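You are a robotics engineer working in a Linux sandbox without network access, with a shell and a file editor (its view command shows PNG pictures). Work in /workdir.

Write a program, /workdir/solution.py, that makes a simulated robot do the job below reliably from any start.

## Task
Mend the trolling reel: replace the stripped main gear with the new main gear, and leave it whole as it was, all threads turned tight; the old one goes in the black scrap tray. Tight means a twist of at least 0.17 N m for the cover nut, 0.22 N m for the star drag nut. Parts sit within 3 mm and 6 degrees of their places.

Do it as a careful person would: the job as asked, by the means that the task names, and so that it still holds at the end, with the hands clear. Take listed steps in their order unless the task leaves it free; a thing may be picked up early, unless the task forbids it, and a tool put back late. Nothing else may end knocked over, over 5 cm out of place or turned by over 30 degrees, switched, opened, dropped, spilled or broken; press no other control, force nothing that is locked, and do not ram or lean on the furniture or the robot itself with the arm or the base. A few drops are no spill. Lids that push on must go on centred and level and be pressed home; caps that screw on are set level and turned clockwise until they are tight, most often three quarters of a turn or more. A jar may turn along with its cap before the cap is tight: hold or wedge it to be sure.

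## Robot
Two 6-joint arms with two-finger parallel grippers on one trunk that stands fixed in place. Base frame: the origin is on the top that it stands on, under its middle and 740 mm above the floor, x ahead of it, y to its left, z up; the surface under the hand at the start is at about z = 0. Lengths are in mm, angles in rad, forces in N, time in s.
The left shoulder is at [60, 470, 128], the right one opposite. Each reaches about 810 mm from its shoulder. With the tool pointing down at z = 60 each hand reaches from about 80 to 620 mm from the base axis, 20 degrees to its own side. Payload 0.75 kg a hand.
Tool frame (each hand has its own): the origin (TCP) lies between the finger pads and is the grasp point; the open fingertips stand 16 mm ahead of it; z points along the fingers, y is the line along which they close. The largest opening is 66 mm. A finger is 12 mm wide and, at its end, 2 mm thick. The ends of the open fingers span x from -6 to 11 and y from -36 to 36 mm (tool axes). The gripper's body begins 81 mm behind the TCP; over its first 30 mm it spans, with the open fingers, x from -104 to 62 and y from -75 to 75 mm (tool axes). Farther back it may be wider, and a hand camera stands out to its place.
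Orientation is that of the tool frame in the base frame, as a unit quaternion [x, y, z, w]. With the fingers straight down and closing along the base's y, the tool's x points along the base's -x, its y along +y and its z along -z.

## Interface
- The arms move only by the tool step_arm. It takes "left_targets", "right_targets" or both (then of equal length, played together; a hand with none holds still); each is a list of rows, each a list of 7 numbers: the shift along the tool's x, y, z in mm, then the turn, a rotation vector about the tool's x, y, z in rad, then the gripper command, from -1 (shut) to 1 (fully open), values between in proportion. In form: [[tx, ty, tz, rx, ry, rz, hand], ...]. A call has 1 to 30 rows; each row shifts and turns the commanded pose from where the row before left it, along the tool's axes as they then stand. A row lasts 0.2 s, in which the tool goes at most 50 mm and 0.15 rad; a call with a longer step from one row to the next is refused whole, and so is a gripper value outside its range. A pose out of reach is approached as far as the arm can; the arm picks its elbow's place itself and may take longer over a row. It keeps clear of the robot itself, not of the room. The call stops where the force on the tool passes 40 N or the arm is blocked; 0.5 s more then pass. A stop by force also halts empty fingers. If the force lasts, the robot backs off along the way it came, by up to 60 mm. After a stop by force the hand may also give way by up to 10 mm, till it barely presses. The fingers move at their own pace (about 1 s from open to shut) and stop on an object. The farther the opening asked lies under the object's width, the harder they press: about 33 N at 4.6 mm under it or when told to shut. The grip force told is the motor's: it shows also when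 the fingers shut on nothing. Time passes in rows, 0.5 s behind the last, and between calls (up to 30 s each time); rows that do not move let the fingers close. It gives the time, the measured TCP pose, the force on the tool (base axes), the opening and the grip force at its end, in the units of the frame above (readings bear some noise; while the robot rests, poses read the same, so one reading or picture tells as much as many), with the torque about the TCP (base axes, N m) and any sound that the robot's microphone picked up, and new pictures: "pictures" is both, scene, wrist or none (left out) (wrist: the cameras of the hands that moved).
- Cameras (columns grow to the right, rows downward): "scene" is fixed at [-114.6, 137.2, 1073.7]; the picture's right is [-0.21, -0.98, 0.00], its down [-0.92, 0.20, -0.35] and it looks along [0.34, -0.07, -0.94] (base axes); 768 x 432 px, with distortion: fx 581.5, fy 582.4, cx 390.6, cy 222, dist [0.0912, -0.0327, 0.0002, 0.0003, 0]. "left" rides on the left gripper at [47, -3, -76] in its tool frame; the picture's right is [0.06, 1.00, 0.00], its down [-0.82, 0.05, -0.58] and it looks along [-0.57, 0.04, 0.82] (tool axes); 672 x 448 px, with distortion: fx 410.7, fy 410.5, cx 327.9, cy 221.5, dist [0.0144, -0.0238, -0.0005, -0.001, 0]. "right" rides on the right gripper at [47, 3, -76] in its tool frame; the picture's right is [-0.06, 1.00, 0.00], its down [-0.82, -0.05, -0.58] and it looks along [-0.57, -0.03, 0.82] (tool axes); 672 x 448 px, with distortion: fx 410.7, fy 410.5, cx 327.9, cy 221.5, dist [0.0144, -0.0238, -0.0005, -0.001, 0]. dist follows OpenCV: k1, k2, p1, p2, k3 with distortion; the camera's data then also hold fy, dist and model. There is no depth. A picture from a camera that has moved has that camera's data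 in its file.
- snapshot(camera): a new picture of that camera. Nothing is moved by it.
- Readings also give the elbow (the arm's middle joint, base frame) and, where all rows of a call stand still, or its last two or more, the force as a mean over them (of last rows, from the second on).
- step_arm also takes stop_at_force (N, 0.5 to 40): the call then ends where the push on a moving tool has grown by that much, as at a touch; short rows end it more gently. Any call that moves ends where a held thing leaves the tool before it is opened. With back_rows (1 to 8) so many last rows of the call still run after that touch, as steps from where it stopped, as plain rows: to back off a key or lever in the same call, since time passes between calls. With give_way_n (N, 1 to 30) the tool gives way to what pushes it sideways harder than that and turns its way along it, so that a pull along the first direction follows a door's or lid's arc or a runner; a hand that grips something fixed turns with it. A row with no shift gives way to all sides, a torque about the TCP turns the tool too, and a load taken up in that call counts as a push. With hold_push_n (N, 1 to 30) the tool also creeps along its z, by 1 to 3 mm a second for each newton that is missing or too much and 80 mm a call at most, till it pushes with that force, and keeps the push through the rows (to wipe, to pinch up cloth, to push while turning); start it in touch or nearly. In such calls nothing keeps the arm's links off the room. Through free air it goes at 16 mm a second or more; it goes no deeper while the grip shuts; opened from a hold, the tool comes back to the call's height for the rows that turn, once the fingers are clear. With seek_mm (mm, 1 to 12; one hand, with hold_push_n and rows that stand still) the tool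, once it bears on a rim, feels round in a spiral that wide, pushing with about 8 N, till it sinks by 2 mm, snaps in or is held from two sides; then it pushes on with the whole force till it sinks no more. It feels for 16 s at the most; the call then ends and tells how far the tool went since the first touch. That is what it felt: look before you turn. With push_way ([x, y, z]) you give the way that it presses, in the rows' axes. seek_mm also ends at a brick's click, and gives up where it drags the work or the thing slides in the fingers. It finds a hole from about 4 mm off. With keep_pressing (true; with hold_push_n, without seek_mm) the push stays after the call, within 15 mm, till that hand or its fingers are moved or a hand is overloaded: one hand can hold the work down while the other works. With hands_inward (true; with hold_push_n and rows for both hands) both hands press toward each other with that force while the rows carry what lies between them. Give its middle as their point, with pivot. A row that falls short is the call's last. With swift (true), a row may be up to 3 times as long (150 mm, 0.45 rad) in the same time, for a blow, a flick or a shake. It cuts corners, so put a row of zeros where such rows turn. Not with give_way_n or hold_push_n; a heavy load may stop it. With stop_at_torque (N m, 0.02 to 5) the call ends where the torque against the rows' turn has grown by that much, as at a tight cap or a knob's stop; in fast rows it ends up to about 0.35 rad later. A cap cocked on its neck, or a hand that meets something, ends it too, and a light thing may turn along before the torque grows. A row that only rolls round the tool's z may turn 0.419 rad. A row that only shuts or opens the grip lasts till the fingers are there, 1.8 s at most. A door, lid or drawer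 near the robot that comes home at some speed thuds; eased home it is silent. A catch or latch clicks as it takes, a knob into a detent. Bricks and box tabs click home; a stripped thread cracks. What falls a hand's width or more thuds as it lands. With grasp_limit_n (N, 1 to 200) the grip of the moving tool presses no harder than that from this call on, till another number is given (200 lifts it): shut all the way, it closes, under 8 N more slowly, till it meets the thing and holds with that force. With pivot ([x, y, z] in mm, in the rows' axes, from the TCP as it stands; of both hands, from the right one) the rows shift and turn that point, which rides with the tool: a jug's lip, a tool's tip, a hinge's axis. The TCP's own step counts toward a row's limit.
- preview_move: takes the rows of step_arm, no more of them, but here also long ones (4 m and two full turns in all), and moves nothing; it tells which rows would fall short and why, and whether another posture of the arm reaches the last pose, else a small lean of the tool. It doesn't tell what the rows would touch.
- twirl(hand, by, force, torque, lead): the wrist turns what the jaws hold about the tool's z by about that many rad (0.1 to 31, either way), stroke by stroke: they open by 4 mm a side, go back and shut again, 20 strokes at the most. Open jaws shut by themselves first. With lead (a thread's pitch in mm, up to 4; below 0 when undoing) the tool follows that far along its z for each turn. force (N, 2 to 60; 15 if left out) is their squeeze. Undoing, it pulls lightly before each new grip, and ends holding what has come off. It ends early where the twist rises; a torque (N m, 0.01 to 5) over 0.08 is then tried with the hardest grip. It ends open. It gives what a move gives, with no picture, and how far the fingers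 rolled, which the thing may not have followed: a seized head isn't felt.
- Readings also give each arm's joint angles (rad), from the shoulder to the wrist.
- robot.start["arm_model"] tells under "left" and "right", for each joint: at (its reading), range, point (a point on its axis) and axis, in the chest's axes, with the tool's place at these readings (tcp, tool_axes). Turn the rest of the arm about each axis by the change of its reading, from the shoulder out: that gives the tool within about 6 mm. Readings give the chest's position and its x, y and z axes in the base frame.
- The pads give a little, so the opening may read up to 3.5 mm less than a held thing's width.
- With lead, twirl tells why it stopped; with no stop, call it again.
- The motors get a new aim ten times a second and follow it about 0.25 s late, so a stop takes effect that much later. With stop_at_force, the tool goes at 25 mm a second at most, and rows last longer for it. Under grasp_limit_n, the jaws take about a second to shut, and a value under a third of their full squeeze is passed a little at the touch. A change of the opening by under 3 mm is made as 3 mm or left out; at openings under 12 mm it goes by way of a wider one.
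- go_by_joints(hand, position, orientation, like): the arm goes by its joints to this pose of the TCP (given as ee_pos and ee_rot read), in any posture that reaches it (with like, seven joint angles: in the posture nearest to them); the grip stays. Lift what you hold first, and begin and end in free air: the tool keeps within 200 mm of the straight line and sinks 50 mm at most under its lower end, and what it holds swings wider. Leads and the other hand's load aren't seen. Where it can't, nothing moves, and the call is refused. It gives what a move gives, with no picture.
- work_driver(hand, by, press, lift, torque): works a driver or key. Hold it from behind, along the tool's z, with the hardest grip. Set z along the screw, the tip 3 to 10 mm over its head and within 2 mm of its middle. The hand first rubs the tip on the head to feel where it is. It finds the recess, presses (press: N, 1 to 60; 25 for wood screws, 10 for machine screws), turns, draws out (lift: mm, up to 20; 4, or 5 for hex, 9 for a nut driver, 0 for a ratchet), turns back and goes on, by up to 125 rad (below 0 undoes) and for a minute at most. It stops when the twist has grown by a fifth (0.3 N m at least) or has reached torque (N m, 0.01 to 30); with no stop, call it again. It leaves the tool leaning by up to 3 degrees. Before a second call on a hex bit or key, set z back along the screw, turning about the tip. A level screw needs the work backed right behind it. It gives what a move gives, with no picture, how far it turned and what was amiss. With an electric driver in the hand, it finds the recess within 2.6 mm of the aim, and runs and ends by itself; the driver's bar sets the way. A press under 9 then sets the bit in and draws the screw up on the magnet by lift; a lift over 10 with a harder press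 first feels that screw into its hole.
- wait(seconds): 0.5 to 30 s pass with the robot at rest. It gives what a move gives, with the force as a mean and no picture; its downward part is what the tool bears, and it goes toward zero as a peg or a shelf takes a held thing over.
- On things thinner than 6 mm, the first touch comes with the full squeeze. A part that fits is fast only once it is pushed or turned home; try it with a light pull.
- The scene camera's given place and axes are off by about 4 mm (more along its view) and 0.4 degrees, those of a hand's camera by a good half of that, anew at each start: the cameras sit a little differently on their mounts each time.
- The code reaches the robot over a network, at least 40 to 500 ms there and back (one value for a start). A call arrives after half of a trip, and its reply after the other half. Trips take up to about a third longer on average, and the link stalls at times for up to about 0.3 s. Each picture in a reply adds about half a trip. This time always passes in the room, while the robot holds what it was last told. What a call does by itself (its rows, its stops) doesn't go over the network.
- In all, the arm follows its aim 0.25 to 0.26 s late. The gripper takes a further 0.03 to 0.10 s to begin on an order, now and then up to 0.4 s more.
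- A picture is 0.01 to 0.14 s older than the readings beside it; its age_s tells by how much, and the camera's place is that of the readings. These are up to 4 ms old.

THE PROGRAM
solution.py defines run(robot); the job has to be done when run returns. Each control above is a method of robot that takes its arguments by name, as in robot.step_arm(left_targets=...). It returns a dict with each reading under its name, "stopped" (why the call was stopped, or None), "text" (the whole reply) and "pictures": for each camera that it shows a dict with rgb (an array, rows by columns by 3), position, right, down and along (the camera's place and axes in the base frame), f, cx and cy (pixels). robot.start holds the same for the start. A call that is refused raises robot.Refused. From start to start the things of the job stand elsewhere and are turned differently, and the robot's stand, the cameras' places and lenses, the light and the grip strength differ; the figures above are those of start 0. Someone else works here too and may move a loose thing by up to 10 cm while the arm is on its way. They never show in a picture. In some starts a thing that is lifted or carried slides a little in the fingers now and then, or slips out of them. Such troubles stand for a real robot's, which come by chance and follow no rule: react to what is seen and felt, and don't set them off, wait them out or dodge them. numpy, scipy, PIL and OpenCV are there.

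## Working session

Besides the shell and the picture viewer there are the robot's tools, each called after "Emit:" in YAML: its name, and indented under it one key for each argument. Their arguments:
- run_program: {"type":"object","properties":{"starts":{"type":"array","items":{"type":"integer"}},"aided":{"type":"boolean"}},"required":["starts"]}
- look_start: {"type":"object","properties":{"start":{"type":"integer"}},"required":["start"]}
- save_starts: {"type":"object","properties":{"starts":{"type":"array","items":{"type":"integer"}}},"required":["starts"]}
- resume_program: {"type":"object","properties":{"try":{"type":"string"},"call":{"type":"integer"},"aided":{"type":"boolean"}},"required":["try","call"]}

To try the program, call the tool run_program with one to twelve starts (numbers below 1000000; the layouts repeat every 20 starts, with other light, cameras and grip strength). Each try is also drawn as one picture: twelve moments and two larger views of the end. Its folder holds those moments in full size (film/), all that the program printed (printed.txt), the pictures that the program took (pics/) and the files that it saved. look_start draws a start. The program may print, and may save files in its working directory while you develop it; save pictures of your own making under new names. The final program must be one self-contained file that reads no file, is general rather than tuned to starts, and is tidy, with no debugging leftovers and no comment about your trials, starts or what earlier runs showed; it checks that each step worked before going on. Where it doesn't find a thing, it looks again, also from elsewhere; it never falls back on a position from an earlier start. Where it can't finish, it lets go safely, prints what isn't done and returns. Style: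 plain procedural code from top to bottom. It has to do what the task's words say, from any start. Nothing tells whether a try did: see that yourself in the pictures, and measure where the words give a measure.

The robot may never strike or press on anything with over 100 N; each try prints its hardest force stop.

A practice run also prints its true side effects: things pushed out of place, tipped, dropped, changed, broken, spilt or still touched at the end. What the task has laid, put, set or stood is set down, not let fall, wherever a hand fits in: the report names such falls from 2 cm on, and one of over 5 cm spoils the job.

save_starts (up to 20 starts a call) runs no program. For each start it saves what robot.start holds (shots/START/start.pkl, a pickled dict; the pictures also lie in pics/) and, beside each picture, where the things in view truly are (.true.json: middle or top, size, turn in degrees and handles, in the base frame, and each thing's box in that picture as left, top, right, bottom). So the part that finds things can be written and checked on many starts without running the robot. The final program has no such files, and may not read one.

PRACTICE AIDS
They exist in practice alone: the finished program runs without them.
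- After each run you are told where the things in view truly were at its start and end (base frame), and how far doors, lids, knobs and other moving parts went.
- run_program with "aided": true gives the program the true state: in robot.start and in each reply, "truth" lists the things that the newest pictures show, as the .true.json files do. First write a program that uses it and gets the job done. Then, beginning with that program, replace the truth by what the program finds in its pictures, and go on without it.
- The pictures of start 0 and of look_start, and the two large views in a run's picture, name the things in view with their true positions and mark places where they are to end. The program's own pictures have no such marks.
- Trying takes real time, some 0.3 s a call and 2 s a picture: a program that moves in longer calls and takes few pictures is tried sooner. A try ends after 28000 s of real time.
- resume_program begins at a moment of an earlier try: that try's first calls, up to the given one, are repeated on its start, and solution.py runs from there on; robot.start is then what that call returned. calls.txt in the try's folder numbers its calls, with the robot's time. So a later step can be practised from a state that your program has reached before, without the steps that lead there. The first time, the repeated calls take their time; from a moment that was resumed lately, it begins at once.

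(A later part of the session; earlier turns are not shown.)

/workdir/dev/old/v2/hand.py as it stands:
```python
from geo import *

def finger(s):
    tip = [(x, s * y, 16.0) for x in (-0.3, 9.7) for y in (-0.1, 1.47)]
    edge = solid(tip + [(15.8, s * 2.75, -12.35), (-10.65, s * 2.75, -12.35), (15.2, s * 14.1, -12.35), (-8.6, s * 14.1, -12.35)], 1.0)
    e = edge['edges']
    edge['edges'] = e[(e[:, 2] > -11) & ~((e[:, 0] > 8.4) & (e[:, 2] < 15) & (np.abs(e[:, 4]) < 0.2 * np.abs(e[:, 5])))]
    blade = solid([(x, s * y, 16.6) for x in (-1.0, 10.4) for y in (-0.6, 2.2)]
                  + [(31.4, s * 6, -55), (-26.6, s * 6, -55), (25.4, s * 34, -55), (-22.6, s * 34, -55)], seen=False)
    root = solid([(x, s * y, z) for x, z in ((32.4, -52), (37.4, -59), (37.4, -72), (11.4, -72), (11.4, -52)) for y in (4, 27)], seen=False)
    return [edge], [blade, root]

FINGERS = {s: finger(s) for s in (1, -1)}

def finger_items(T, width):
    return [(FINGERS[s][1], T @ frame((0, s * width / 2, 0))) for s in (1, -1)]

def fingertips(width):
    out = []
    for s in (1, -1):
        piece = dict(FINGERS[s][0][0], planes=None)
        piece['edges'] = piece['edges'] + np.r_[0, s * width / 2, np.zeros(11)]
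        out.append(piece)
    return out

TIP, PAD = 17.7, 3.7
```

```bash
cd /workdir/dev; cat geo.py kin.py hand.py parts.py
```

```text
from itertools import product
from operator import itemgetter

import cv2
import numpy as np
from scipy.spatial import ConvexHull
from scipy.spatial.transform import Rotation as Rot


def frame(p=(0, 0, 0), yaw=0.0):
    T = np.eye(4)
    T[:2, :2] = [[np.cos(yaw), -np.sin(yaw)], [np.sin(yaw), np.cos(yaw)]]
    T[:3, 3] = p
    return T


def twist(v):
    T = np.eye(4)
    T[:3, :3] = Rot.from_rotvec(v[3:]).as_matrix()
    T[:3, 3] = v[:3]
    return T


def untwist(T):
    return np.r_[T[:3, 3], Rot.from_matrix(T[:3, :3]).as_rotvec()]


inv = np.linalg.inv
first = itemgetter(0)


def yaw_of(T):
    return np.arctan2(T[1, 0], T[0, 0])


def apply(T, p):
    return np.asarray(p, float) @ T[:3, :3].T + T[:3, 3]


def ring(r, z, x=0.0, y=0.0, n=48):
    a = np.arange(n) * 2 * np.pi / n
    return np.c_[x + r * np.cos(a), y + r * np.sin(a), np.full(n, float(z))]


def solid(points, spacing=1.5, seen=True):
    points = np.asarray(points, float)
    hull = ConvexHull(points)
    eq = hull.equations
    rows = []
    for f, corners in enumerate(hull.simplices):
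        for k, g in enumerate(hull.neighbors[f]):
            if seen and g > f and eq[f, :3] @ eq[g, :3] < 0.99999:
                a, b = points[np.delete(corners, k)]
                length = np.linalg.norm(b - a)
                n = max(1, round(length / spacing))
                for s in (np.arange(n) + 0.5) / n:
                    rows.append(np.r_[a + s * (b - a), (b - a) / n, eq[f, :3], eq[g, :3], eq[f, :3] @ eq[g, :3] < 0.8])
    middle = (points.max(0) + points.min(0)) / 2
    return dict(points=points[hull.vertices], planes=np.unique(eq.round(6), axis=0), edges=np.reshape(rows, (-1, 13)),
                middle=middle, radius=np.linalg.norm(points - middle, axis=1).max())


def lathe(profile, x=0.0, y=0.0, **options):
    return solid(np.vstack([ring(r, z, x, y) for r, z in profile]), **options)


def prism(outline, z0, z1, **options):
    return solid([(x, y, z) for x, y in outline for z in (z0, z1)], **options)


def box(x0, x1, y0, y1, z0, z1, **options):
    return prism([(x0, y0), (x1, y0), (x1, y1), (x0, y1)], z0, z1, **options)


def mark(r, z, x=0.0, y=0.0, up=1):
    p = ring(r, z, x, y, 32)
    step = (np.roll(p, -1, 0) - np.roll(p, 1, 0)) / 2
    return dict(points=p, planes=None, edges=np.c_[p, step, np.tile([0, 0, up, 0, 0, up, 1], (32, 1))])


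def placed(solids, T):
    out = []
    for s in solids:
        e, R = s['edges'], T[:3, :3]
        s = dict(s, points=apply(T, s['points']), edges=np.c_[apply(T, e[:, :3]), e[:, 3:6] @ R.T, e[:, 6:9] @ R.T, e[:, 9:12] @ R.T, e[:, 12]])
        if s['planes'] is not None:
            normals = s['planes'][:, :3] @ R.T
            s.update(planes=np.c_[normals, s['planes'][:, 3] - normals @ T[:3, 3]], middle=apply(T, s['middle']))
        out.append(s)
    return out


def bounds(solids, T):
    p = apply(T, np.vstack([s['points'] for s in solids]))
    return p.min(0), p.max(0)


def collide(these, those, margin):
    """Whether any solids of two lists of (solids, pose) come closer than margin."""
    def apart(a, b, T):
        return (apply(T, a['points']) @ b['planes'][:, :3].T + b['planes'][:, 3]).min(0).max() > margin

    for (A, P), (B, Q) in product(these, those):
        T = inv(Q) @ P
        for a, b in product(A, B):
            if a['planes'] is not None and b['planes'] is not None:
                near = np.linalg.norm(apply(T, a['middle']) - b['middle']) < a['radius'] + b['radius'] + margin
                if near and not apart(a, b, T) and not apart(b, a, inv(T)):
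                    return True
    return False


def project(cam, p):
    z = np.maximum(p[:, 2], 1.0)
    x, y = p[:, 0] / z, p[:, 1] / z
    k1, k2, p1, p2, k3 = cam['dist']
    r2 = np.minimum(x * x + y * y, 1.3)
    s = 1 + r2 * (k1 + r2 * (k2 + r2 * k3))
    return np.c_[cam['f'] * (x * s + 2 * p1 * x * y + p2 * (r2 + 2 * x * x)) + cam['cx'],
                 cam['fy'] * (y * s + p1 * (r2 + 2 * y * y) + 2 * p2 * x * y) + cam['cy']]


def rays(cam, uv):
    K = np.array([[cam['f'], 0, cam['cx']], [0, cam['fy'], cam['cy']], [0, 0, 1]])
    xy = cv2.undistortPoints(np.reshape(uv, (-1, 1, 2)).astype(float), K, np.asarray(cam['dist'], float))[:, 0]
    return np.c_[xy, np.ones(len(xy))]


def camera_pose(pic):
    T = np.eye(4)
    T[:3, :3] = Rot.from_matrix(np.c_[pic['right'], pic['down'], pic['along']]).as_matrix()
    T[:3, 3] = pic['position']
    return T


def depth_along(items, d, shrink=0.0):
    """items: (solids, pose in the camera's frame). Least multiple of each ray d at which it meets a solid."""
    best = np.full(len(d), np.inf)
    for solids, T in items:
        eye, way = inv(T)[:3, 3], d @ T[:3, :3]
        unit = way / np.linalg.norm(way, axis=1, keepdims=True)
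        for s in solids:
            if s['planes'] is None:
                continue
            off = s['middle'] - eye
            near = np.flatnonzero(off @ off - np.maximum(unit @ off, 0) ** 2 < s['radius'] ** 2)
            gap = -(s['planes'][:, :3] @ eye + s['planes'][:, 3]) - shrink
            rate = way[near] @ s['planes'][:, :3].T
            t = gap / np.where(np.abs(rate) < 1e-9, 1e-9, rate)
            enter = np.where(rate < -1e-9, t, 0).max(1, initial=0)
            leave = np.where(rate >= -1e-9, t, np.inf).min(1, initial=np.inf)
            best[near] = np.minimum(best[near], np.where(enter < leave, enter, np.inf))
    return best


def visible_edges(cam, solids, T, others=(), margin=3):
    """Points and steps (own frame) of the edges of solids at T that the camera sees."""
    e = np.vstack([s['edges'] for s in solids])
    view = inv(T)[:3, 3] - e[:, :3]
    a, b = (view * e[:, 6:9]).sum(1) > 0, (view * e[:, 9:12]).sum(1) > 0
    e = e[(a != b) | (a & (e[:, 12] > 0))]
    p = apply(T, e[:, :3])
    uv = project(cam, p)
    H, W = cam['rgb'].shape[:2]
    keep = (p[:, 2] > 20) & (uv > margin).all(1) & (uv < (W - 1 - margin, H - 1 - margin)).all(1)
    e, p = e[keep], p[keep]
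    keep = depth_along([(solids, T), *others], p, 0.12) > 1
    return e[keep, :3], e[keep, 3:6]


def edge_image(cam):
    if 'edge' not in cam:
        cam['edge'] = cv2.GaussianBlur(np.log(cam['rgb'].astype(np.float32) + 25), (0, 0), 0.7)
    return cam['edge']


def edge_peaks(cam, uv, normal, reach):
    """Offsets along each normal at which the picture has an edge running the same way, and their strengths (0 to 1)."""
    s = np.arange(-reach - 2, reach + 3, dtype=np.float32)
    along = normal[:, ::-1] * (1, -1)
    grid = (uv[:, None, None] + s[None, None, :, None] * normal[:, None, None]
            + np.array([-1.5, 0, 1.5])[None, :, None, None] * along[:, None, None]).astype(np.float32)
    values = cv2.remap(edge_image(cam), grid.reshape(len(uv), -1, 2), None, cv2.INTER_LINEAR,
                       borderMode=cv2.BORDER_REPLICATE).reshape(len(uv), 3, len(s), 3)
    line = values.mean(1)
    g = np.linalg.norm(line[:, 2:] - line[:, :-2], axis=2) / 2
    cross = np.linalg.norm(values[:, 2, 2:-2] - values[:, 0, 2:-2], axis=2) / 3
    a, b, c = g[:, :-2], g[:, 1:-1], g[:, 2:]
    offset = s[2:-2] + np.clip(0.5 * (a - c) / np.minimum(a - 2 * b + c, -1e-6), -0.5, 0.5)
    strength = ((b >= a) & (b > c)) * b ** 4 / (b ** 4 + 0.035 ** 4) * (0.5 + 0.5 * np.minimum(b / 0.2, 1)) / (1 + (cross / (0.45 * b + 1e-6)) ** 4)
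    return offset, strength


def image_normals(cam, p, step):
    uv = project(cam, p)
    t = project(cam, p + step) - uv
    length = np.linalg.norm(t, axis=1) + 1e-9
    return uv, t[:, ::-1] * (-1, 1) / length[:, None], np.minimum(length / 5, 1)


def edge_misses(cam, p, step, sigma):
    """For edge points p (camera frame): normals, the way to the picture's edge in px, and weights."""
    uv, normal, share = image_normals(cam, p, step)
    offset, strength = edge_peaks(cam, uv, normal, int(2.5 * sigma) + 2)
    w = strength * np.exp(-0.5 * (offset / sigma) ** 2)
    total = w.sum(1) + 1e-9
    return uv, normal, (w * offset).sum(1) / total, share * total / (total + 0.15), share


def edge_maps(cam, spread):
    """For 12 directions, how well each pixel lies on an edge with that normal, beyond the clutter round it."""
    if ('maps', spread) not in cam:
        gx, gy = (cv2.Sobel(edge_image(cam), cv2.CV_32F, dx, 1 - dx) / 8 for dx in (1, 0))
        xx, xy, yy = (gx * gx).sum(2), (gx * gy).sum(2), (gy * gy).sum(2)
        strength, angle = (xx + yy) / (xx + yy + 0.035 ** 2), np.arctan2(2 * xy, xx - yy)
        disk = cv2.getStructuringElement(cv2.MORPH_ELLIPSE, (2 * spread - 1, 2 * spread - 1))
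        maps = []
        for k in range(12):
            m = cv2.dilate((strength * np.maximum(np.cos(angle - k * np.pi / 6), 0) ** 3).astype(np.float32), disk)
            maps.append(np.pad(cv2.GaussianBlur(m, (0, 0), 0.5 * spread) - 0.6 * cv2.GaussianBlur(m, (0, 0), 6 + 2 * spread), 1))
        cam['maps', spread] = np.array(maps)
    return cam['maps', spread]


def tint_map(cam, tint):
    """1 where the picture lies between the two (hue, saturation, value) triples of tint, a half where glare hides the colour."""
    if tint not in cam:
        hsv = cv2.cvtColor(cv2.GaussianBlur(cam['rgb'].astype(np.float32) / 255, (0, 0), 0.8), cv2.COLOR_RGB2HSV)
        hsv[..., 0] = (hsv[..., 0] + 60) % 360 - 60
        cam[tint] = np.pad(np.maximum(cv2.inRange(hsv, *tint) > 0, 0.5 * (cam['rgb'][..., :2].min(2) > 240)), 1)
    return cam[tint]


def scan(cam, solids, T, shifts, spread, others=(), tint=None):
    """How well the edges and the colour of solids match the picture at T (camera frame) after each of the shifts."""
    def pixels(p):
        uv = project(cam, (shifts[:, None] + p).reshape(-1, 3)).reshape(len(shifts), -1, 2)
        uv = np.clip(uv + 1.5, 0, np.add(cam['rgb'].shape[1::-1], 1)).astype(int)
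        return uv[..., 1], uv[..., 0]

    own, step = visible_edges(cam, solids, T, others, -200)
    if len(own) < 8:
        return np.zeros(len(shifts))
    pick = np.linspace(0, len(own) - 1, min(120, len(own))).astype(int)
    p = apply(T, own[pick])
    _, normal, share = image_normals(cam, p, step[pick] @ T[:3, :3].T)
    kind = np.round(np.arctan2(normal[:, 1], normal[:, 0]) * 12 / np.pi).astype(int) % 12
    share = share / (np.bincount(kind, share)[kind] + share.sum() / 12)  # so that one long straight edge doesn't decide
    score = edge_maps(cam, spread)[(kind, *pixels(p))] @ share / share.sum()
    return score * tint_map(cam, tint)[pixels(0.65 * p[::5] + 0.35 * p.mean(0))].mean(1) if tint else score


def pixel_jacobian(cam, p, normal):
    """Change of the picture's position along the normal for a shift of p (camera frame)."""
    n = normal * (cam['f'], cam['fy']) / p[:, 2:]
    return np.c_[n, -(n * p[:, :2]).sum(1) / p[:, 2]]


def fit_pose(cam, solids, T, sigmas, spread, others=(), prior=None):
    """Pose of solids in the camera's frame, from T on. spread: how far it may be off (own axes, mm and rad)."""
    prior = T if prior is None else prior
    stiff = np.diag(1 / np.square(spread))
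    H = stiff
    for k, sigma in enumerate(sigmas):
        if k % 3 == 0:
            own, step = visible_edges(cam, solids, T, others)
            if len(own) < 5:
                return T, 0.0, H
        p = apply(T, own)
        _, normal, miss, w, share = edge_misses(cam, p, step @ T[:3, :3].T, sigma)
        g = pixel_jacobian(cam, p, normal) @ T[:3, :3]
        J = np.c_[g, np.cross(own, g)]
        Jw = J.T * (w / max(1.5, sigma) ** 2)
        H = Jw @ J + stiff
        T = T @ twist(np.linalg.solve(H, Jw @ miss - stiff @ untwist(inv(prior) @ T)))
    return T, w.sum() / share.sum(), H
from geo import *


# ---------------------------------------------------------------- the arms' kinematics

JOINTS = [0, 1, 3, 4, 5, 6]  # of the seven readings, those that are real joints


def chain_of(start, side):
    m = start['arm_model'][side]
    chest = np.eye(4)
    chest[:3, :3], chest[:3, 3] = np.transpose(start['chest axes']), start['chest position']
    tool = np.eye(4)
    tool[:3, :3], tool[:3, 3] = Rot.from_matrix(np.transpose(m['tool_axes'])).as_matrix(), m['tcp']
    axes = np.array(m['axis'])[JOINTS] @ chest[:3, :3].T
    return dict(at=np.array(m['at'])[JOINTS], range=np.array(m['range'])[JOINTS], tool=chest @ tool,
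                points=apply(chest, np.array(m['point'])[JOINTS]), axes=axes / np.linalg.norm(axes, axis=1, keepdims=True))


def forward(chain, q):
    """The tool's pose at the joint angles q, and its Jacobian (shift of the TCP, turn) in the base frame."""
    T, points, axes = np.eye(4), [], []
    for point, axis, R in zip(chain['points'], chain['axes'], Rot.from_rotvec(chain['axes'] * (q - chain['at'])[:, None]).as_matrix()):
        points.append(apply(T, point))
        axes.append(T[:3, :3] @ axis)
        step = np.eye(4)
        step[:3, :3], step[:3, 3] = R, point - R @ point
        T = T @ step
    T = T @ chain['tool']
    return T, np.c_[np.cross(axes, T[:3, 3] - np.array(points)), axes].T


def gap(A, B):
    """Shift and turn, in the base frame, that take pose A to pose B."""
    return np.r_[B[:3, 3] - A[:3, 3], Rot.from_matrix(B[:3, :3] @ A[:3, :3].T).as_rotvec()]


def inverse(chain, T, q):
    for _ in range(40):
        now, J = forward(chain, q)
        step = np.linalg.lstsq(J, gap(now, T), rcond=None)[0]
        q = q + step * min(1, 0.4 / (np.abs(step).max() + 1e-12))
        if np.abs(step).max() < 1e-6:
            break
    return q
from geo import *


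# ---------------------------------------------------------------- the hand

OPEN = 66.0
TIP, PAD = 17.7, 3.7  # the middle of the fingertips lies at x = PAD, z = TIP in the tool's frame


def fingertip(s):
    """The edges of a finger's end that the hand's camera sees. s: 1 or -1, the finger's side."""
    piece = solid([(x, s * y, 16.0) for x in (-0.3, 9.7) for y in (-0.1, 1.47)]
                  + [(x, s * y, -12.35) for x, y in ((15.8, 2.75), (-10.65, 2.75), (15.2, 14.1), (-8.6, 14.1))], 1.0)
    e = piece['edges']
    faint = (e[:, 0] > 8.4) & (e[:, 2] < 15) & (np.abs(e[:, 4]) < 0.2 * np.abs(e[:, 5]))
    return dict(piece, planes=None, edges=e[(e[:, 2] > -11) & ~faint])


def finger(s):
    blade = solid([(x, s * y, 16.6) for x in (-1.0, 10.4) for y in (-0.6, 2.2)]
                  + [(x, s * y, -55) for x, y in ((31.4, 6), (-26.6, 6), (25.4, 34), (-22.6, 34))], seen=False)
    root = solid([(x, s * y, z) for x, z in ((32.4, -52), (37.4, -59), (37.4, -72), (11.4, -72), (11.4, -52)) for y in (4, 27)], seen=False)
    return [blade, root]


FINGERS = {s: finger(s) for s in (1, -1)}
HOUSING = [box(-108, 66, -79, 79, -245, -77, seen=False), box(30, 66, -25, 25, -81, -66, seen=False)]
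MAST = [lathe([(50, 0), (50, 60)], seen=False), lathe([(28, 60), (28, 1000)], seen=False)]
BEHIND_MAST = [box(-400, 0, -30, 30, 0, 1000, seen=False)]
ARM_BASE = [lathe([(100, -128), (100, 72)], seen=False), box(-200, 0, -60, 60, -128, -50, seen=False)]  # from the shoulder


def finger_items(T, width):
    return [(FINGERS[s], T @ frame((0, s * width / 2, 0))) for s in (1, -1)]


def fingertips(width):
    return [piece for s in (1, -1) for piece in placed([fingertip(s)], frame((0, s * width / 2, 0)))]
from geo import *


# ---------------------------------------------------------------- the reel and its parts
# The reel's frame stands on the table under the main shaft; the small threaded stub is at x = -40.
# A part's own frame lies on its underside, on the shaft that goes through it.

TURN = 2 * np.pi
PITCH, THREAD = 1.25, 8.0
SHAFT_TOP, STUB_TOP = 192.0, 143.8


def egg(z):
    return np.vstack([ring(52.2, z, -40, n=64), ring(36.2, z, n=64)])


def knob(x):
    return lathe([(8.6, 10), (10, 14.7), (10, 31.9), (7.1, 35.9)], x)


def leaflet():
    """A board that leans back on a stand. Its top edge is often out of the picture, and is left out."""
    board = solid([(x + 0.51 * z, y, z) for x in (0, 1) for y in (-210, 210) for z in (0, 265)], 6)
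    return dict(board, edges=board['edges'][board['edges'][:, 2] < 264])


def part(seat, tips, width, opening, spot, across=0.0, period=None, tight=None, pinches=(), faces=(), spins=range(0, 360, 15)):
    """seat: its place on the reel. tips: the fingertips' height over its underside when it is held from above.
    width, opening: of the fingers, on it and round it. spot: where it is laid aside. across: the hand's turn against it.
    period: the turn after which it looks the same. tight: the twist that it needs and the twist to aim at.
    pinches: the (x, z, width) at which it can be taken aslant, with the hand turned by any of spins (degrees).
    faces: the same, with the fingers closing along its z."""
    return dict(seat=frame(seat), tips=tips, width=width, opening=opening, spot=np.array([*spot, 0.0]), across=across, period=period,
                tight=tight, pinches=pinches or [(0, tips + 5.5, width)], faces=faces, spins=np.radians(spins))


GEAR_GRIPS = dict(pinches=[(0, 15, 25.2), (0, 4, 54)], faces=[(19, 4, 8), (-19, 4, 8)])
PARTS = dict(
    cap=part((0, 0, 180), 3.5, 17.6, 34, (240, -550), faces=[(0, 9, 17.5)]),
    crank=part((0, 0, 170), 2, 21, 38, (285, -625), period=np.pi, spins=(0, 90, 180, 270),
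               pinches=[(0, 5.2, 21), (46.5, 24, 19), (-46.5, 24, 19)], faces=[(x, 5.2, 8.7) for x in (14, -14)]),
    star=part((0, 0, 158), 3, 37, 66, (270, -465), period=np.pi / 3, tight=(0.22, 0.40),
              pinches=[(0, 3.5, 55), (0, 8.5, 55)], spins=range(30, 360, 60)),
    sleeve=part((0, 0, 142), 3.5, 16.4, 34, (290, -550), faces=[(0, 8, 15.5)]),
    nut=part((-40, 0, 130), 15.5, 22.6, 33, (340, -550), tight=(0.17, 0.30), pinches=[(0, 20.5, 22.6), (0, 6, 13.8)], faces=[(0, 12.5, 24.5)]),
    cover=part((0, 0, 92), 41, 41, 53, (445, -590), across=-np.pi / 2, period=TURN),
    drum=part((0, 0, 114), 2.5, 36.6, 54, (345, -465), faces=[(0, 5, 9.5)]),
    old=part((0, 0, 96), 10.5, 25.2, 42, (420, -480), **GEAR_GRIPS),
    new=part((0, 0, 96), 10.5, 25.2, 42, (420, -480), **GEAR_GRIPS))
TITLES = dict(reel='reel', tray='scrap tray', cap='crank cap', crank='crank', star='star drag nut', sleeve='spacer sleeve',
              nut='cover nut', cover='side cover', drum='drag drum', old='stripped gear', new='new gear')

STAR_ARM = solid([(x, s * y, z) for x, y in ((0, 5.6), (26.1, 3.3), (28, 0.1)) for s in (1, -1) for z in (1.8, 11.2)])
CRANK_BAR = solid(np.vstack([ring(r, z, x) for z in (0.9, 9.6) for r, x in ((11.2, 0), (7.1, 48.2), (7.1, -48.2))]))
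TRAY_WALL = box(66, 70, -67, 67, 0, 30, seen=False)
TRAY_OUTLINE = solid(np.vstack([ring(8, z, sx * half, sy * half, 12) for half, z in ((58, 0), (61, 30)) for sx in (1, -1) for sy in (1, -1)]), 3)
GEAR = [lathe([(26.8, 0), (26.8, 8)], seen=False), lathe([(13, 8), (13, 18)]), mark(5.65, 18.05), mark(5.65, -0.05, up=-1)]
SHAPES = dict(
    reel=[box(-130, 70, -75, 75, 0, 21.1, spacing=3), box(-118, -99, -25.7, 25.7, 21.1, 71.1, spacing=3),
          solid(np.vstack([egg(84.5), egg(92)]), spacing=2), lathe([(51.4, 21.1), (51.4, 31.7)], -40),
          lathe([(42, 31.7), (42, 84.5)], -40, seen=False), lathe([(3, 170), (3, 190), (1.9, 192)]), lathe([(3.95, 92), (3.95, 170)]),
          lathe([(2.9, 108), (2.9, 142.6), (2.1, 143.8)], -40), lathe([(12, 92), (12, 108)], -40, seen=False)],
    old=GEAR, new=GEAR,
    drum=[lathe([(19, 0), (19, 10)]), mark(5.7, 10.05), mark(5.7, -0.05, up=-1)],
    cover=[solid(np.vstack([egg(0), egg(38)]), spacing=2), lathe([(21, 38), (21, 50)]), mark(4.8, 50.05), mark(4.1, 38.05, -40)],
    nut=[lathe([(7.6, 0), (7.6, 15)]), lathe([(12, 15), (12, 25)]), mark(3.2, 25.05), mark(3.2, -0.05, up=-1)],
    sleeve=[lathe([(9, 0), (9, 16)]), mark(4.85, 16.05), mark(4.85, -0.05, up=-1)],
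    star=[s for k in range(6) for s in placed([STAR_ARM], frame(yaw=k * TURN / 6))] + [lathe([(12, 0), (12, 12)]), mark(4.1, 12.05), mark(5.2, -0.05, up=-1)],
    crank=[knob(46.5), knob(-46.5), CRANK_BAR, mark(4.3, 9.65)],
    cap=[lathe([(9.5, 0), (9.5, 14.4), (9.2, 16.5), (2, 18)])],
    leaflet=[leaflet()],
    tray=[dict(TRAY_OUTLINE, planes=None), box(-66, 66, -66, 66, 0, 4, seen=False)]
    + [s for k in range(4) for s in placed([TRAY_WALL], frame(yaw=k * TURN / 4))])
# From afar a gear's teeth blur into a rim. The cap's groove and bore tell its ends apart.
FAR_GEAR = [lathe([(27, 0), (27, 8)]), *GEAR[1:]]
MARKED_CAP = [lathe([(9.4, 0), (9.4, 13.4)]), lathe([(9.3, 13.4), (9.1, 16.1), (2, 18)]), mark(3.4, -0.05, up=-1)]
NEAR_SHAPES = dict(SHAPES, cap=MARKED_CAP)
FAR_SHAPES = dict(NEAR_SHAPES, old=FAR_GEAR, new=FAR_GEAR)
LEAFLET_STAND = [solid([(x, y, z) for x, z in ((0, 0), (135, 270), (195, 0)) for y in (-220, 220)], seen=False)]

RED, BLUE = ((-20, .42, .15), (12, 1, 1)), ((205, .6, .15), (235, 1, 1))
GOLD, BROWN = ((36, .45, .15), (58, 1, 1)), ((16, .33, .15), (36, .7, 1))
WHITE = ((-60, 0, .6), (300, .25, 1))
GREY, SILVER, DARK = ((-60, 0, 0), (300, .3, 1)), ((-60, 0, .35), (300, .25, 1)), ((-60, 0, 0), (300, .3, .6))
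# Each thing's colour, and the ways it can lie: its tilt, and the turn after which it then looks the same, in degrees.
LOOKS = dict(
    reel=(None, {0: 360}), leaflet=(WHITE, {0: 60}), tray=(DARK, {0: 90}), cap=(RED, {0: 0, 90: 360, 180: 0}), crank=(GREY, {0: 180, 93: 360, 180: 180}),
    star=(GOLD, {0: 60, 90: 180, 180: 60}), sleeve=(BLUE, {0: 0, 90: 180}), nut=(SILVER, {0: 0, 75: 360, 90: 360, 180: 0}), cover=(DARK, {0: 360}),
    drum=(RED, {0: 0, 90: 180}), old=(BROWN, {0: 0, 90: 360, 180: 0}), new=(GOLD, {0: 0, 90: 360, 180: 0}))


def reel_shape(job, without=None):
    """The reel with the parts that are on it now."""
    return SHAPES['reel'] + [s for name, T in job['on'].items() if name != without for s in placed(SHAPES[name], T)]


def shaft_top(name):
    return STUB_TOP if name == 'nut' else SHAFT_TOP
```

```bash
cd /workdir/dev; cat ctl.py see.py
```

```text
from geo import *
from kin import *
from hand import *
from parts import *


# ---------------------------------------------------------------- moving an arm

DOWN = np.diag([-1.0, 1, -1, 1])
ERROR_WEIGHTS = np.array([2, 2, 1, 80, 80, 80])
JOINT_WEIGHTS = np.array([60, 200, 40, 60, 60, 30])


class Trouble(Exception):
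    """A step did not work out."""


def down(p, heading):
    """The tool at p with the fingers straight down and its camera looking toward heading."""
    return frame(p, heading) @ DOWN


def raised(T, z):
    return frame((0, 0, z)) @ T


def backed(T, z):
    return T @ frame((0, 0, -z))


def heading_of(T):
    return np.arctan2(-T[0, 1], T[1, 1])


def lean_of(T):
    return np.arccos(np.clip(-T[2, 2], -1, 1))


def wrap(angle, period=TURN):
    return (angle + period / 2) % period - period / 2


def note(arm, reply):
    side = arm['side']
    arm['read'] = np.eye(4)
    arm['read'][:3, :3], arm['read'][:3, 3] = Rot.from_quat(reply[side + '_ee_rot']).as_matrix(), reply[side + '_ee_pos']
    arm['q'] = inverse(arm['chain'], arm['read'], np.array(reply[side + '_joint angles'])[JOINTS])
    arm['width'] = reply[side + '_grip_width']
    arm['force'], arm['torque'] = np.array(reply[side + '_wrist_force']), np.array(reply[side + '_wrist_torque'])
    arm['stopped'], arm['text'] = reply['stopped'], reply['text']
    arm['snapped'] |= 'heard: snap' in reply['text']


def new_arm(robot, side):
    """The state of one arm.
    errors: what its joints' readings and its tool frame are off by; doubt: the covariance of these and of the reel's place.
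    droop, slack, trim, way: by how much the joints trail their command, and which way they last turned.
    held, hold, span: the part in the fingers, its pose in the tool's frame and its width. mount: the camera on the tool."""
    arm = dict(side=side, chain=chain_of(robot.start, side), errors=np.zeros(12), reel=None, calibrated=False,
               grip=OPEN, opening=OPEN, held=None, slipped=None, snapped=False,
               doubt=np.diag(np.r_[[0.025] * 6, .5, .5, 2, .004, .004, .004, 10, 10, 1, .1] ** 2),
               droop=np.array([0, -0.012, -0.002, 0, 0, 0]), trim=np.zeros(6), way=np.zeros(6),
               slack=np.array([0.0025, 0.01, 0.0045, 0.002, 0.002, 0.002]))
    note(arm, robot.start)
    arm['aim'], arm['goal'], arm['shoulder'] = arm['read'], arm['q'], arm['chain']['points'][1]
    cam = dict(robot.start['pictures'][side])
    given = inv(camera_pose(cam)) @ arm['read']
    tool, score, _ = fit_pose(cam, fingertips(arm['width']), given, [16, 12, 10, 8, 6, 4, 3, 2, 1.5, 1, 1], [3, 3, 3, .003, .003, .003])
    dbg('mount', side, round(score, 2), untwist(inv(given) @ tool))  #D
    arm['mount'], arm['given mount'] = inv(tool), inv(given)
    return arm


def true_pose(arm, q=None, errors=None):
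    errors = arm['errors'] if errors is None else errors
    return forward(arm['chain'], (arm['q'] if q is None else q) + errors[:6])[0] @ twist(errors[6:])


def wanted(arm):
    return true_pose(arm, arm['goal'])


def joints_for(arm, T, near):
    """The angles that the motors read when the tool truly is at T."""
    return inverse(arm['chain'], T @ inv(twist(arm['errors'][6:])), near + arm['errors'][:6]) - arm['errors'][:6]


def bearing(arm, p):
    return np.arctan2(p[1] - arm['shoulder'][1], p[0] - arm['shoulder'][0])


def posture(arm, T):
    """Joint angles for T with the elbow up, or None where the arm can't take that pose with ease."""
    wrist = backed(T, 200)[:3, 3]
    if not 170 < np.linalg.norm((wrist - arm['shoulder'])[:2]) < 640:
        return None
    way = bearing(arm, wrist)
    q = joints_for(arm, T, np.array([way, 0.1, 1.4, 0, 1.6, wrap(way - heading_of(T))]))
    q[5] = wrap(q[5])
    low, high = arm['chain']['range'].T
    easy = (q > low + 0.12).all() and (q < high - 0.12).all() and q[2] > 0.4 and q[4] > 0.35 and abs(q[3]) < 1.4
    return q if easy and np.abs(gap(true_pose(arm, q), T)).max() < 0.01 else None


def within_reach(arm, T, most=300):
    """T, drawn toward the shoulder or pushed away from it as far as needed, or None."""
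    way = bearing(arm, T[:3, 3]) + np.pi * (np.linalg.norm((T[:3, 3] - arm['shoulder'])[:2]) < 230)
    for back in range(0, most, 3):
        near = frame((-back * np.cos(way), -back * np.sin(way), 0)) @ T
        if posture(arm, near) is not None:
            return near
    return None


def line(A, B, pace):
    """Poses on the straight way from A to B, at most pace apart."""
    step = gap(A, B)
    n = int(max(np.linalg.norm(step[:3]) / pace, np.linalg.norm(step[3:]) / 0.12)) + 1
    poses = [twist(step * k / n) for k in range(1, n + 1)]
    for P in poses:
        P[:3, :3], P[:3, 3] = P[:3, :3] @ A[:3, :3], P[:3, 3] + A[:3, 3]
    return poses


def check_hold(arm):
    if arm['held'] and (arm['width'] < arm['span'] - 4 or 'left the tool' in (arm['stopped'] or '')):
        arm['slipped'], arm['held'] = arm['held'], None
        raise Trouble('the %s has slipped from the fingers' % TITLES[arm['slipped']])


def play(robot, arm, aims, **options):
    """Sends the commanded poses as rows. Tells whether all of them ran."""
    grip = np.clip(2 * arm['grip'] / OPEN - 1, -1, 1)
    rows = [[float(v) for v in (*untwist(inv(A) @ B), grip)] for A, B in zip([arm['aim']] + aims, aims)]
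    for k in range(0, len(rows), 30):
        note(arm, robot.step_arm(**{arm['side'] + '_targets': rows[k:k + 30]}, **options))
        done = not arm['stopped'] and 'out of reach' not in arm['text']
        if done:
            arm['aim'] = aims[:k + 30][-1].copy()
        else:
            state('STOP', arm)  #D
            arm['aim'], arm['goal'], arm['way'] = arm['read'], arm['q'], np.zeros(6)
        check_hold(arm)
        if not done:
            return False
    return True


def command(arm, q):
    """The pose to command so that the joints come to rest at q."""
    return forward(arm['chain'], q + arm['droop'] + arm['trim'] + arm['way'] * arm['slack'])[0]


def anchor(robot, arm):
    """Takes the strain out of the arm and makes the commanded pose known again."""
    arm['way'], arm['goal'] = np.zeros(6), arm['q']
    T = command(arm, arm['q'])
    try:
        note(arm, robot.go_by_joints(hand=arm['side'], position=T[:3, 3].tolist(), like=np.insert(arm['q'], 2, 0).tolist(),
                                     orientation=Rot.from_matrix(T[:3, :3]).as_quat().tolist()))
        arm['aim'] = T
    except robot.Refused:  # too near the robot's own body; the command stays as it is
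        pass


def follow(robot, arm, poses, **options):
    """Leads the tool through true poses, allowing for the joints' droop and slack."""
    aims, turning = [arm['aim']], arm['q']
    for T in poses:
        q = arm['goal'] = joints_for(arm, T, arm['goal'])
        arm['way'] = np.where(np.abs(q - turning) > 0.002, np.sign(q - turning), arm['way'])
        turning = turning + arm['way'] * np.maximum((q - turning) * arm['way'], 0)
        aim = command(arm, q)
        step = gap(aims[-1], aim)
        aims += [aim] if max(np.linalg.norm(step[:3]) / 49, np.linalg.norm(step[3:]) / 0.149) < 1 else line(aims[-1], aim, 40)
    return play(robot, arm, aims[1:], **options)


def settle(robot, arm, T, within):
    """Trims the command until the tool is that close to T, or gets no closer."""
    for n in range(15):
        arm['trim'] = np.clip(arm['trim'] + 0.7 * (arm['goal'] - arm['q']) * np.abs(arm['way']), -0.045, 0.045)
        error = gap(true_pose(arm), T)
        if np.linalg.norm(error * (1, 1, 0.5, 35, 35, 25)) < within * (1 + 0.05 * n) or n == 14:
            break
        J = forward(arm['chain'], arm['q'])[1] * ERROR_WEIGHTS[:, None]
        step = np.linalg.solve(J.T @ J + np.diag(JOINT_WEIGHTS ** 2), J.T @ (error * ERROR_WEIGHTS))
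        arm['goal'], arm['way'] = arm['q'] + step, np.sign(step) * (np.abs(step) > 0.0008)
        if not play(robot, arm, line(arm['aim'], command(arm, arm['goal']), 40)):
            raise Trouble('the %s hand has met something' % arm['side'])
    arm['goal'], arm['way'] = arm['q'], np.zeros(6)
    dbg('settle', n, error * (1, 1, 1, 57, 57, 57))  #D


def try_move(robot, arm, T, pace):
    """Takes the tool to T, or as near as it reaches, in a straight line unless that leads over the arm's base.
    Tells whether it wasn't stopped."""
    T = within_reach(arm, T)
    if T is None:
        raise Trouble('a place is out of reach')
    start, turn = wanted(arm)[:3, 3], posture(arm, T) - arm['goal']
    way = T[:3, 3] - start
    n = int(max(np.linalg.norm(way) / pace, np.linalg.norm(turn[[0, 3, 5]]) / 0.13, np.linalg.norm(gap(wanted(arm), T)[3:]) / 0.13)) + 1
    poses = [true_pose(arm, arm['goal'] + turn * k / n) for k in range(n + 1)]
    chord = np.linspace(start, T[:3, 3], n + 1)
    radii = np.linalg.norm((chord - arm['shoulder'])[:, :2], axis=1)
    straight = radii.min() > min(200, radii[0] - 10, radii[-1] - 10)
    for P, p in zip(poses, chord):
        P[:3, 3] = p if straight else (*P[:2, 3], p[2])
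    if np.linalg.norm(way) > 60:
        arm['trim'] = arm['trim'] * (1, 0, 0, 1, 0, 1)
    return follow(robot, arm, poses[1:-1] + line(poses[-2], T, min(pace, 12)))


def move(robot, arm, T, within=None, pace=35):
    if not try_move(robot, arm, T, pace):
        raise Trouble('the %s hand was stopped on its way' % arm['side'])
    if within:
        settle(robot, arm, within_reach(arm, T), within)


def rise(robot, arm, by, pace):
    try_move(robot, arm, raised(wanted(arm), by), pace)


def rise_to(robot, arm, z, pace=25):
    """Goes straight up until the TCP truly is at z or higher."""
    for _ in range(4):
        if true_pose(arm)[2, 3] > z - 2.5:
            return
        rise(robot, arm, z - min(wanted(arm)[2, 3], true_pose(arm)[2, 3]), pace)
    if true_pose(arm)[2, 3] < z - 6:
        raise Trouble('the %s hand is held down' % arm['side'])


def step_down(robot, arm, by):
    """Goes down by one step. Tells whether the tool has come to bear on something."""
    z = arm['read'][2, 3]
    done = follow(robot, arm, line(wanted(arm), raised(wanted(arm), -by), 3))
    state('lower', arm)  #D
    return not done or arm['force'][2] > 8 and z - arm['read'][2, 3] < 0.8 * by or arm['force'][2] > 12


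def feel_slack(robot, arm):
    """Nods the shoulder to measure how far it trails either way."""
    q, lags = arm['goal'], []
    for ends in ((0, -0.06), (-0.06, 0)):
        poses = [forward(arm['chain'], q + np.eye(6)[1] * a)[0] for a in np.linspace(*ends, 12)]
        play(robot, arm, line(arm['aim'], poses[0], 40) + poses[1:])
        lags.append(q[1] + ends[1] - arm['q'][1])
    arm['droop'][1], arm['slack'][1], arm['trim'][1] = np.mean(lags), max(0.45 * (lags[1] - lags[0]), 0), 0
    dbg('slack', np.multiply(lags, 1000))  #D


def set_grip(robot, arm, width):
    arm['grip'] = width
    play(robot, arm, [arm['aim']])


def roll(robot, arm, by):
    """Rolls the open hand quickly about the middle of its pads."""
    n = int(abs(by) / 0.4) + 1
    turns = [frame((PAD, 0, 0), by * k / n) @ frame((-PAD, 0, 0)) for k in range(1, n + 1)]
    start = wanted(arm)
    for D in turns[::3] + turns[-1:]:
        arm['goal'] = joints_for(arm, start @ D, arm['goal'])
    arm['way'] = np.zeros(6)
    play(robot, arm, [arm['aim'] @ D for D in turns])


def screw(robot, arm, hold, by, rest=0, **options):
    """Turns the hand clockwise about the upright axis of a part at hold, and follows the thread."""
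    start = wanted(arm)
    axis = frame(apply(start, hold[:3, 3]))
    angles = np.r_[np.linspace(0, by, int(abs(by) / 0.13) + 2)[1:], [by] * rest]
    return follow(robot, arm, [axis @ frame((0, 0, -PITCH * a / TURN), -a) @ inv(axis) @ start for a in angles], **options)
from ctl import *


# ---------------------------------------------------------------- seeing things where they are expected

REEL_TOP = frame((0, 0, 150))
WIDE = (10, 10, 8, 8, 6, 6, 4, 4, 3, 3, 2, 2)
NEAR = (6, 6, 4, 3, 3, 2, 2, 1.5, 1.5)


def look(robot, arm):
    """A picture from the hand, with the camera's true pose and what the fingers and their load hide."""
    cam = dict(robot.snapshot(camera=arm['side'])['pictures'][arm['side']])
    cam['q'] = inverse(arm['chain'], camera_pose(cam) @ inv(arm['given mount']), arm['q'])
    cam['T'] = true_pose(arm, cam['q']) @ arm['mount']
    cam['fingers'] = finger_items(inv(arm['mount']), arm['width'])
    cam['hand'] = cam['fingers'] + ([(SHAPES[arm['held']], inv(arm['mount']) @ arm['hold'])] if arm['held'] else [])
    return cam


def grid(reach, step, heights=(0,)):
    """Level shifts of up to reach, at each of the heights."""
    a = np.arange(-(reach // step), reach // step + 1) * step
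    shifts = np.stack(np.meshgrid(a, a, heights), -1).reshape(-1, 3).astype(float)
    return shifts[np.hypot(shifts[:, 0], shifts[:, 1]) <= reach]


def best_match(cam, solids, P, shifts, turns, others, tint=None):
    """The pose P (base frame), shifted and turned about the upright so that it suits the picture best."""
    view = inv(cam['T'])
    turned = [frame(P[:3, 3], turn) @ frame(-P[:3, 3]) @ P for turn in turns]
    scores = [scan(cam, solids, view @ Q, shifts @ view[:3, :3].T, 3, others, tint) for Q in turned]
    k, i = np.unravel_index(np.argmax(scores), np.shape(scores))
    return frame(shifts[i]) @ turned[k]


def learn(arm, q, seen, H, moved):
    """Kalman step on the arm's joint and tool errors and the reel's place, from the reel's top seen in the camera's frame.
    moved: how far the reel may have gone since the last look. Tells whether what was seen is credible."""
    def miss(x):
        R = arm['reel'] @ frame(x[12:15], x[15]) @ REEL_TOP
        return untwist(inv(seen) @ inv(true_pose(arm, q, x[:12]) @ arm['mount']) @ R)

    P = arm['doubt'] + np.diag(np.r_[np.zeros(12), moved, moved, min(moved / 3, 0.7), moved / 80] ** 2)
    x = np.r_[arm['errors'], 0, 0, 0, 0]
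    r = miss(x)
    J = np.transpose([(miss(x + 1e-4 * d) - r) / 1e-4 for d in np.eye(16)])
    S = inv(J @ P @ J.T + inv(H) + np.diag(np.square([.3, .3, .3, .003, .003, .003])))
    dbg('surprise', round(r @ S @ r, 1))  #D
    if r @ S @ r > 60:
        return False
    K = P @ J.T @ S
    x -= K @ r
    arm['doubt'] = P - K @ J @ P
    arm['errors'], arm['reel'] = x[:12], arm['reel'] @ frame(x[12:15], x[15])
    return True


def fit_reel(job, arm, cam, name, moved, tilt):
    """Fits the reel without the named part in a picture, and learns from it. tilt: how far the camera may be tilted
    against what is known. Tells whether the reel was there."""
    view, top = inv(cam['T']), arm['reel'] @ REEL_TOP
    solids = placed(reel_shape(job, name), inv(REEL_TOP))
    unsure = {lost: PARTS[lost]['seat'] for lost in job['last'] if lost in PARTS} | ({name: job['on'][name]} if name else {})
    others = cam['hand'] + [(SHAPES[thing], view @ arm['reel'] @ P) for thing, P in unsure.items()]
    spread = [8, 8, 8, tilt, tilt, 0.05]
    seen, score, H = fit_pose(cam, solids, view @ top, NEAR, spread, others)
    dbg('see', name, 0, round(score, 2), untwist(inv(view @ top) @ seen) * (1, 1, 1, 57, 57, 57))  #D
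    if moved > 5 or score < 0.7 and not arm['held']:
        guess = best_match(cam, solids, top, grid(24 + moved, 2.0), (-0.1, -0.05, 0, 0.05, 0.1), others)
        other = fit_pose(cam, solids, view @ guess, WIDE, spread, others)
        dbg('see', name, 24, round(other[1], 2), untwist(inv(view @ top) @ other[0]) * (1, 1, 1, 57, 57, 57))  #D
        if other[1] > score + 0.01:
            (seen, score, H), moved = other, max(moved, 12)
    return score > 0.56 and learn(arm, cam['q'], seen, H, moved)


def see_reel(robot, job, arm, name=None, moved=1.5):
    """Finds the reel in a new picture, and then by itself the named part on it. Tells whether they were there."""
    cam = look(robot, arm)
    found = fit_reel(job, arm, cam, name, moved, 0.05) or arm['calibrated'] and fit_reel(job, arm, cam, name, 12, 0.002)
    cam['T'] = true_pose(arm, cam['q']) @ arm['mount']
    found = found and (not name or see_fitted(job, arm, cam, name))
    keep(cam, job, arm)  #D
    return found


def see_fitted(job, arm, cam, name):
    """Finds how high on its shaft a part sits and how it is turned."""
    view, period = inv(cam['T']), PARTS[name]['period']
    others = cam['hand'] + [(reel_shape(job, name), view @ arm['reel'])]
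    turns = np.arange(-period / 2, period / 2, 0.04) if period and name != 'cover' else (0,)
    guess = best_match(cam, SHAPES[name], arm['reel'] @ job['on'][name], grid(0, 1, np.arange(-4.5, 4.6, 0.75)), turns, others)
    seen, score, _ = fit_pose(cam, SHAPES[name], view @ guess, NEAR, [0.3, 0.3, 2, 0.01, 0.01, 0.05 if period else 0.001], others)
    P = inv(arm['reel']) @ cam['T'] @ seen
    dbg('fitted', name, round(score, 2), untwist(inv(PARTS[name]['seat']) @ P) * (1, 1, 1, 57, 57, 57))  #D
    if score > 0.6:
        job['on'][name] = frame((*PARTS[name]['seat'][:2, 3], P[2, 3]), yaw_of(P))
    return score > 0.6


def check_reel(robot, job, arm, name):
    """Makes sure that a part is on its shaft; if it isn't, it counts as lost."""
    if not (see_reel(robot, job, arm, name) or see_reel(robot, job, arm, name)):
        job['last'][name] = (arm['reel'] @ job['on'].pop(name))[:3, 3]
        raise Trouble('the %s is not seen on the reel' % TITLES[name])


def seated(job, name):
    """Tells whether a part was seen at the height of its seat, which is then taken for exact."""
    P, seat = job['on'][name], PARTS[name]['seat']
    if abs(P[2, 3] - seat[2, 3]) > 4.5:
        return False
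    job['on'][name] = frame(seat[:3, 3], yaw_of(P))
    return True


def see_held(robot, arm):
    """Finds how the part sits in the fingers, in which it may have slid."""
    cam, name = look(robot, arm), arm['held']
    tool, P = inv(arm['mount']), true_pose(arm, cam['q']) @ arm['hold']
    slid = best_match(cam, SHAPES[name], P, grid(0, 1, np.arange(-9, 4, 0.75)), (0,), cam['fingers'])
    solids = placed(SHAPES[name], arm['hold'])
    seen, score, _ = fit_pose(cam, solids, tool, NEAR, [0.25, 0.2, 0.4, .003, .005, .01], cam['fingers'])
    other, match, _ = fit_pose(cam, solids, inv(cam['T']) @ slid @ inv(arm['hold']), NEAR, [0.25, 0.2, 1.5, .003, .03, .01], cam['fingers'])
    dbg('held', name, round(score, 2), untwist(inv(tool) @ seen) * (1, 1, 1, 57, 57, 57), 'MOVED' if match > score + 0.05 else '', round(match, 2), untwist(inv(tool) @ other) * (1, 1, 1, 57, 57, 57))  #D
    if match > score + 0.05:
        seen, score = other, match
    if score > 0.6:
        arm['hold'] = inv(tool) @ seen @ arm['hold']
    keep(cam, DEV['job'], arm, 'held', [(name, tool @ arm['hold'])])  #D


def fit_lying(cam, solids, P, others, tilt, sigmas=NEAR):
    """Fits a thing that lies at about P and may be tilted by that much more. Gives its pose (base frame) and how well it fits."""
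    M = frame(np.mean(bounds(solids, P), 0))
    seen, score, _ = fit_pose(cam, placed(solids, inv(M) @ P), inv(cam['T']) @ M, sigmas, [8, 8, 1 + 15 * tilt, tilt, tilt, 0.1], others)
    return cam['T'] @ seen @ inv(M) @ P, score


def levelled(P):
    """P, set exactly upright."""
    return frame(P[:3, 3], yaw_of(P))


def right_way_up(cam, name, P):
    """The pose P of a cap or a star that rests on one of its ends, turned over if the picture tells so.
    The cap's underside has a dark bore, the star's a chamfered one."""
    height, upright = bounds(SHAPES[name], frame())[1][2], P[2, 2] > 0
    top = inv(cam['T']) @ P @ frame((0, 0, height * upright))
    if name == 'cap':
        spots = [np.float32(project(cam, apply(top, ring(r, 0))).T[:, None]) for r in (1.5, 6)]
        middle, rim = (np.median(cv2.remap(cam['rgb'][..., 0], *uv, cv2.INTER_LINEAR)) for uv in spots)
        dbg('bore', round(middle / rim, 2), P[2, 2].round(1))  #D
        wrong = middle < 0.72 * rim if upright else middle > 0.88 * rim
    else:
        chamfer = placed([mark(5.6, 0)], top)[0]['edges']
        *_, w, share = edge_misses(cam, chamfer[:, :3], chamfer[:, 3:6], 0.8)
        dbg('chamfer', round(w.sum() / share.sum(), 2), P[2, 2].round(1))  #D
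        wrong = w.sum() > 0.12 * share.sum() if upright else w.sum() < 0.07 * share.sum()
    return P @ twist([0, 0, height, np.pi, 0, 0]) if wrong else P


def see_lying(robot, job, arm, name, reach):
    """Fits a thing within reach of where it is thought to lie; if it isn't there, it counts as lost. Tells how far off it was."""
    cam, P = look(robot, arm), job['lying'].pop(name)
    others = cam['hand'] + [(solids, inv(cam['T']) @ T) for solids, T in things(job, arm)]
    upright = P[2, 2] > 0.95
    turns = (0,) if P[2, 2] > 0.999 and LOOKS[name][1][0] == 0 else (-0.1, 0, 0.1)
    fits = []
    for guess in (P, best_match(cam, SHAPES[name], P, grid(reach, 1.5), turns, cam['hand'], LOOKS[name][0])):
        if upright:
            Q, score = fit_lying(cam, SHAPES[name], levelled(guess), others, 0.005)
            fits.append((score, levelled(Q)))
        if name != 'tray':
            Q, score = fit_lying(cam, SHAPES[name], guess, others, 0.08)
            fits.append((score - 0.07 * upright, Q))
    score, Q = max(fits, key=first)
    dbg('fits', *['%.2f' % s for s, _ in fits], np.degrees(Q[:2, 2]))  #D
    dbg('part', name, round(score, 2), gap(P, Q) * (1, 1, 1, 57, 57, 57), Q[:3, 3])  #D
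    keep(cam, job, arm, 'part', [(name, inv(cam['T']) @ Q)])  #D
    if score < 0.62:
        job['last'][name] = P[:3, 3]
        raise Trouble('the %s is not where it was' % TITLES[name])
    job['lying'][name] = Q = right_way_up(cam, name, Q) if name in ('cap', 'star') and abs(Q[2, 2]) > 0.9 else Q
    return np.linalg.norm(Q[:3, 3] - P[:3, 3]) + 50 * np.linalg.norm(Q[:3, 2] - P[:3, 2])


def things(job, arm, without=None):
    """All that is known to stand on the table, as (solids, pose)."""
    lying = [(SHAPES[name], P) for name, P in job['lying'].items() if name != without]
    return [(reel_shape(job), arm['reel'])] + lying
```

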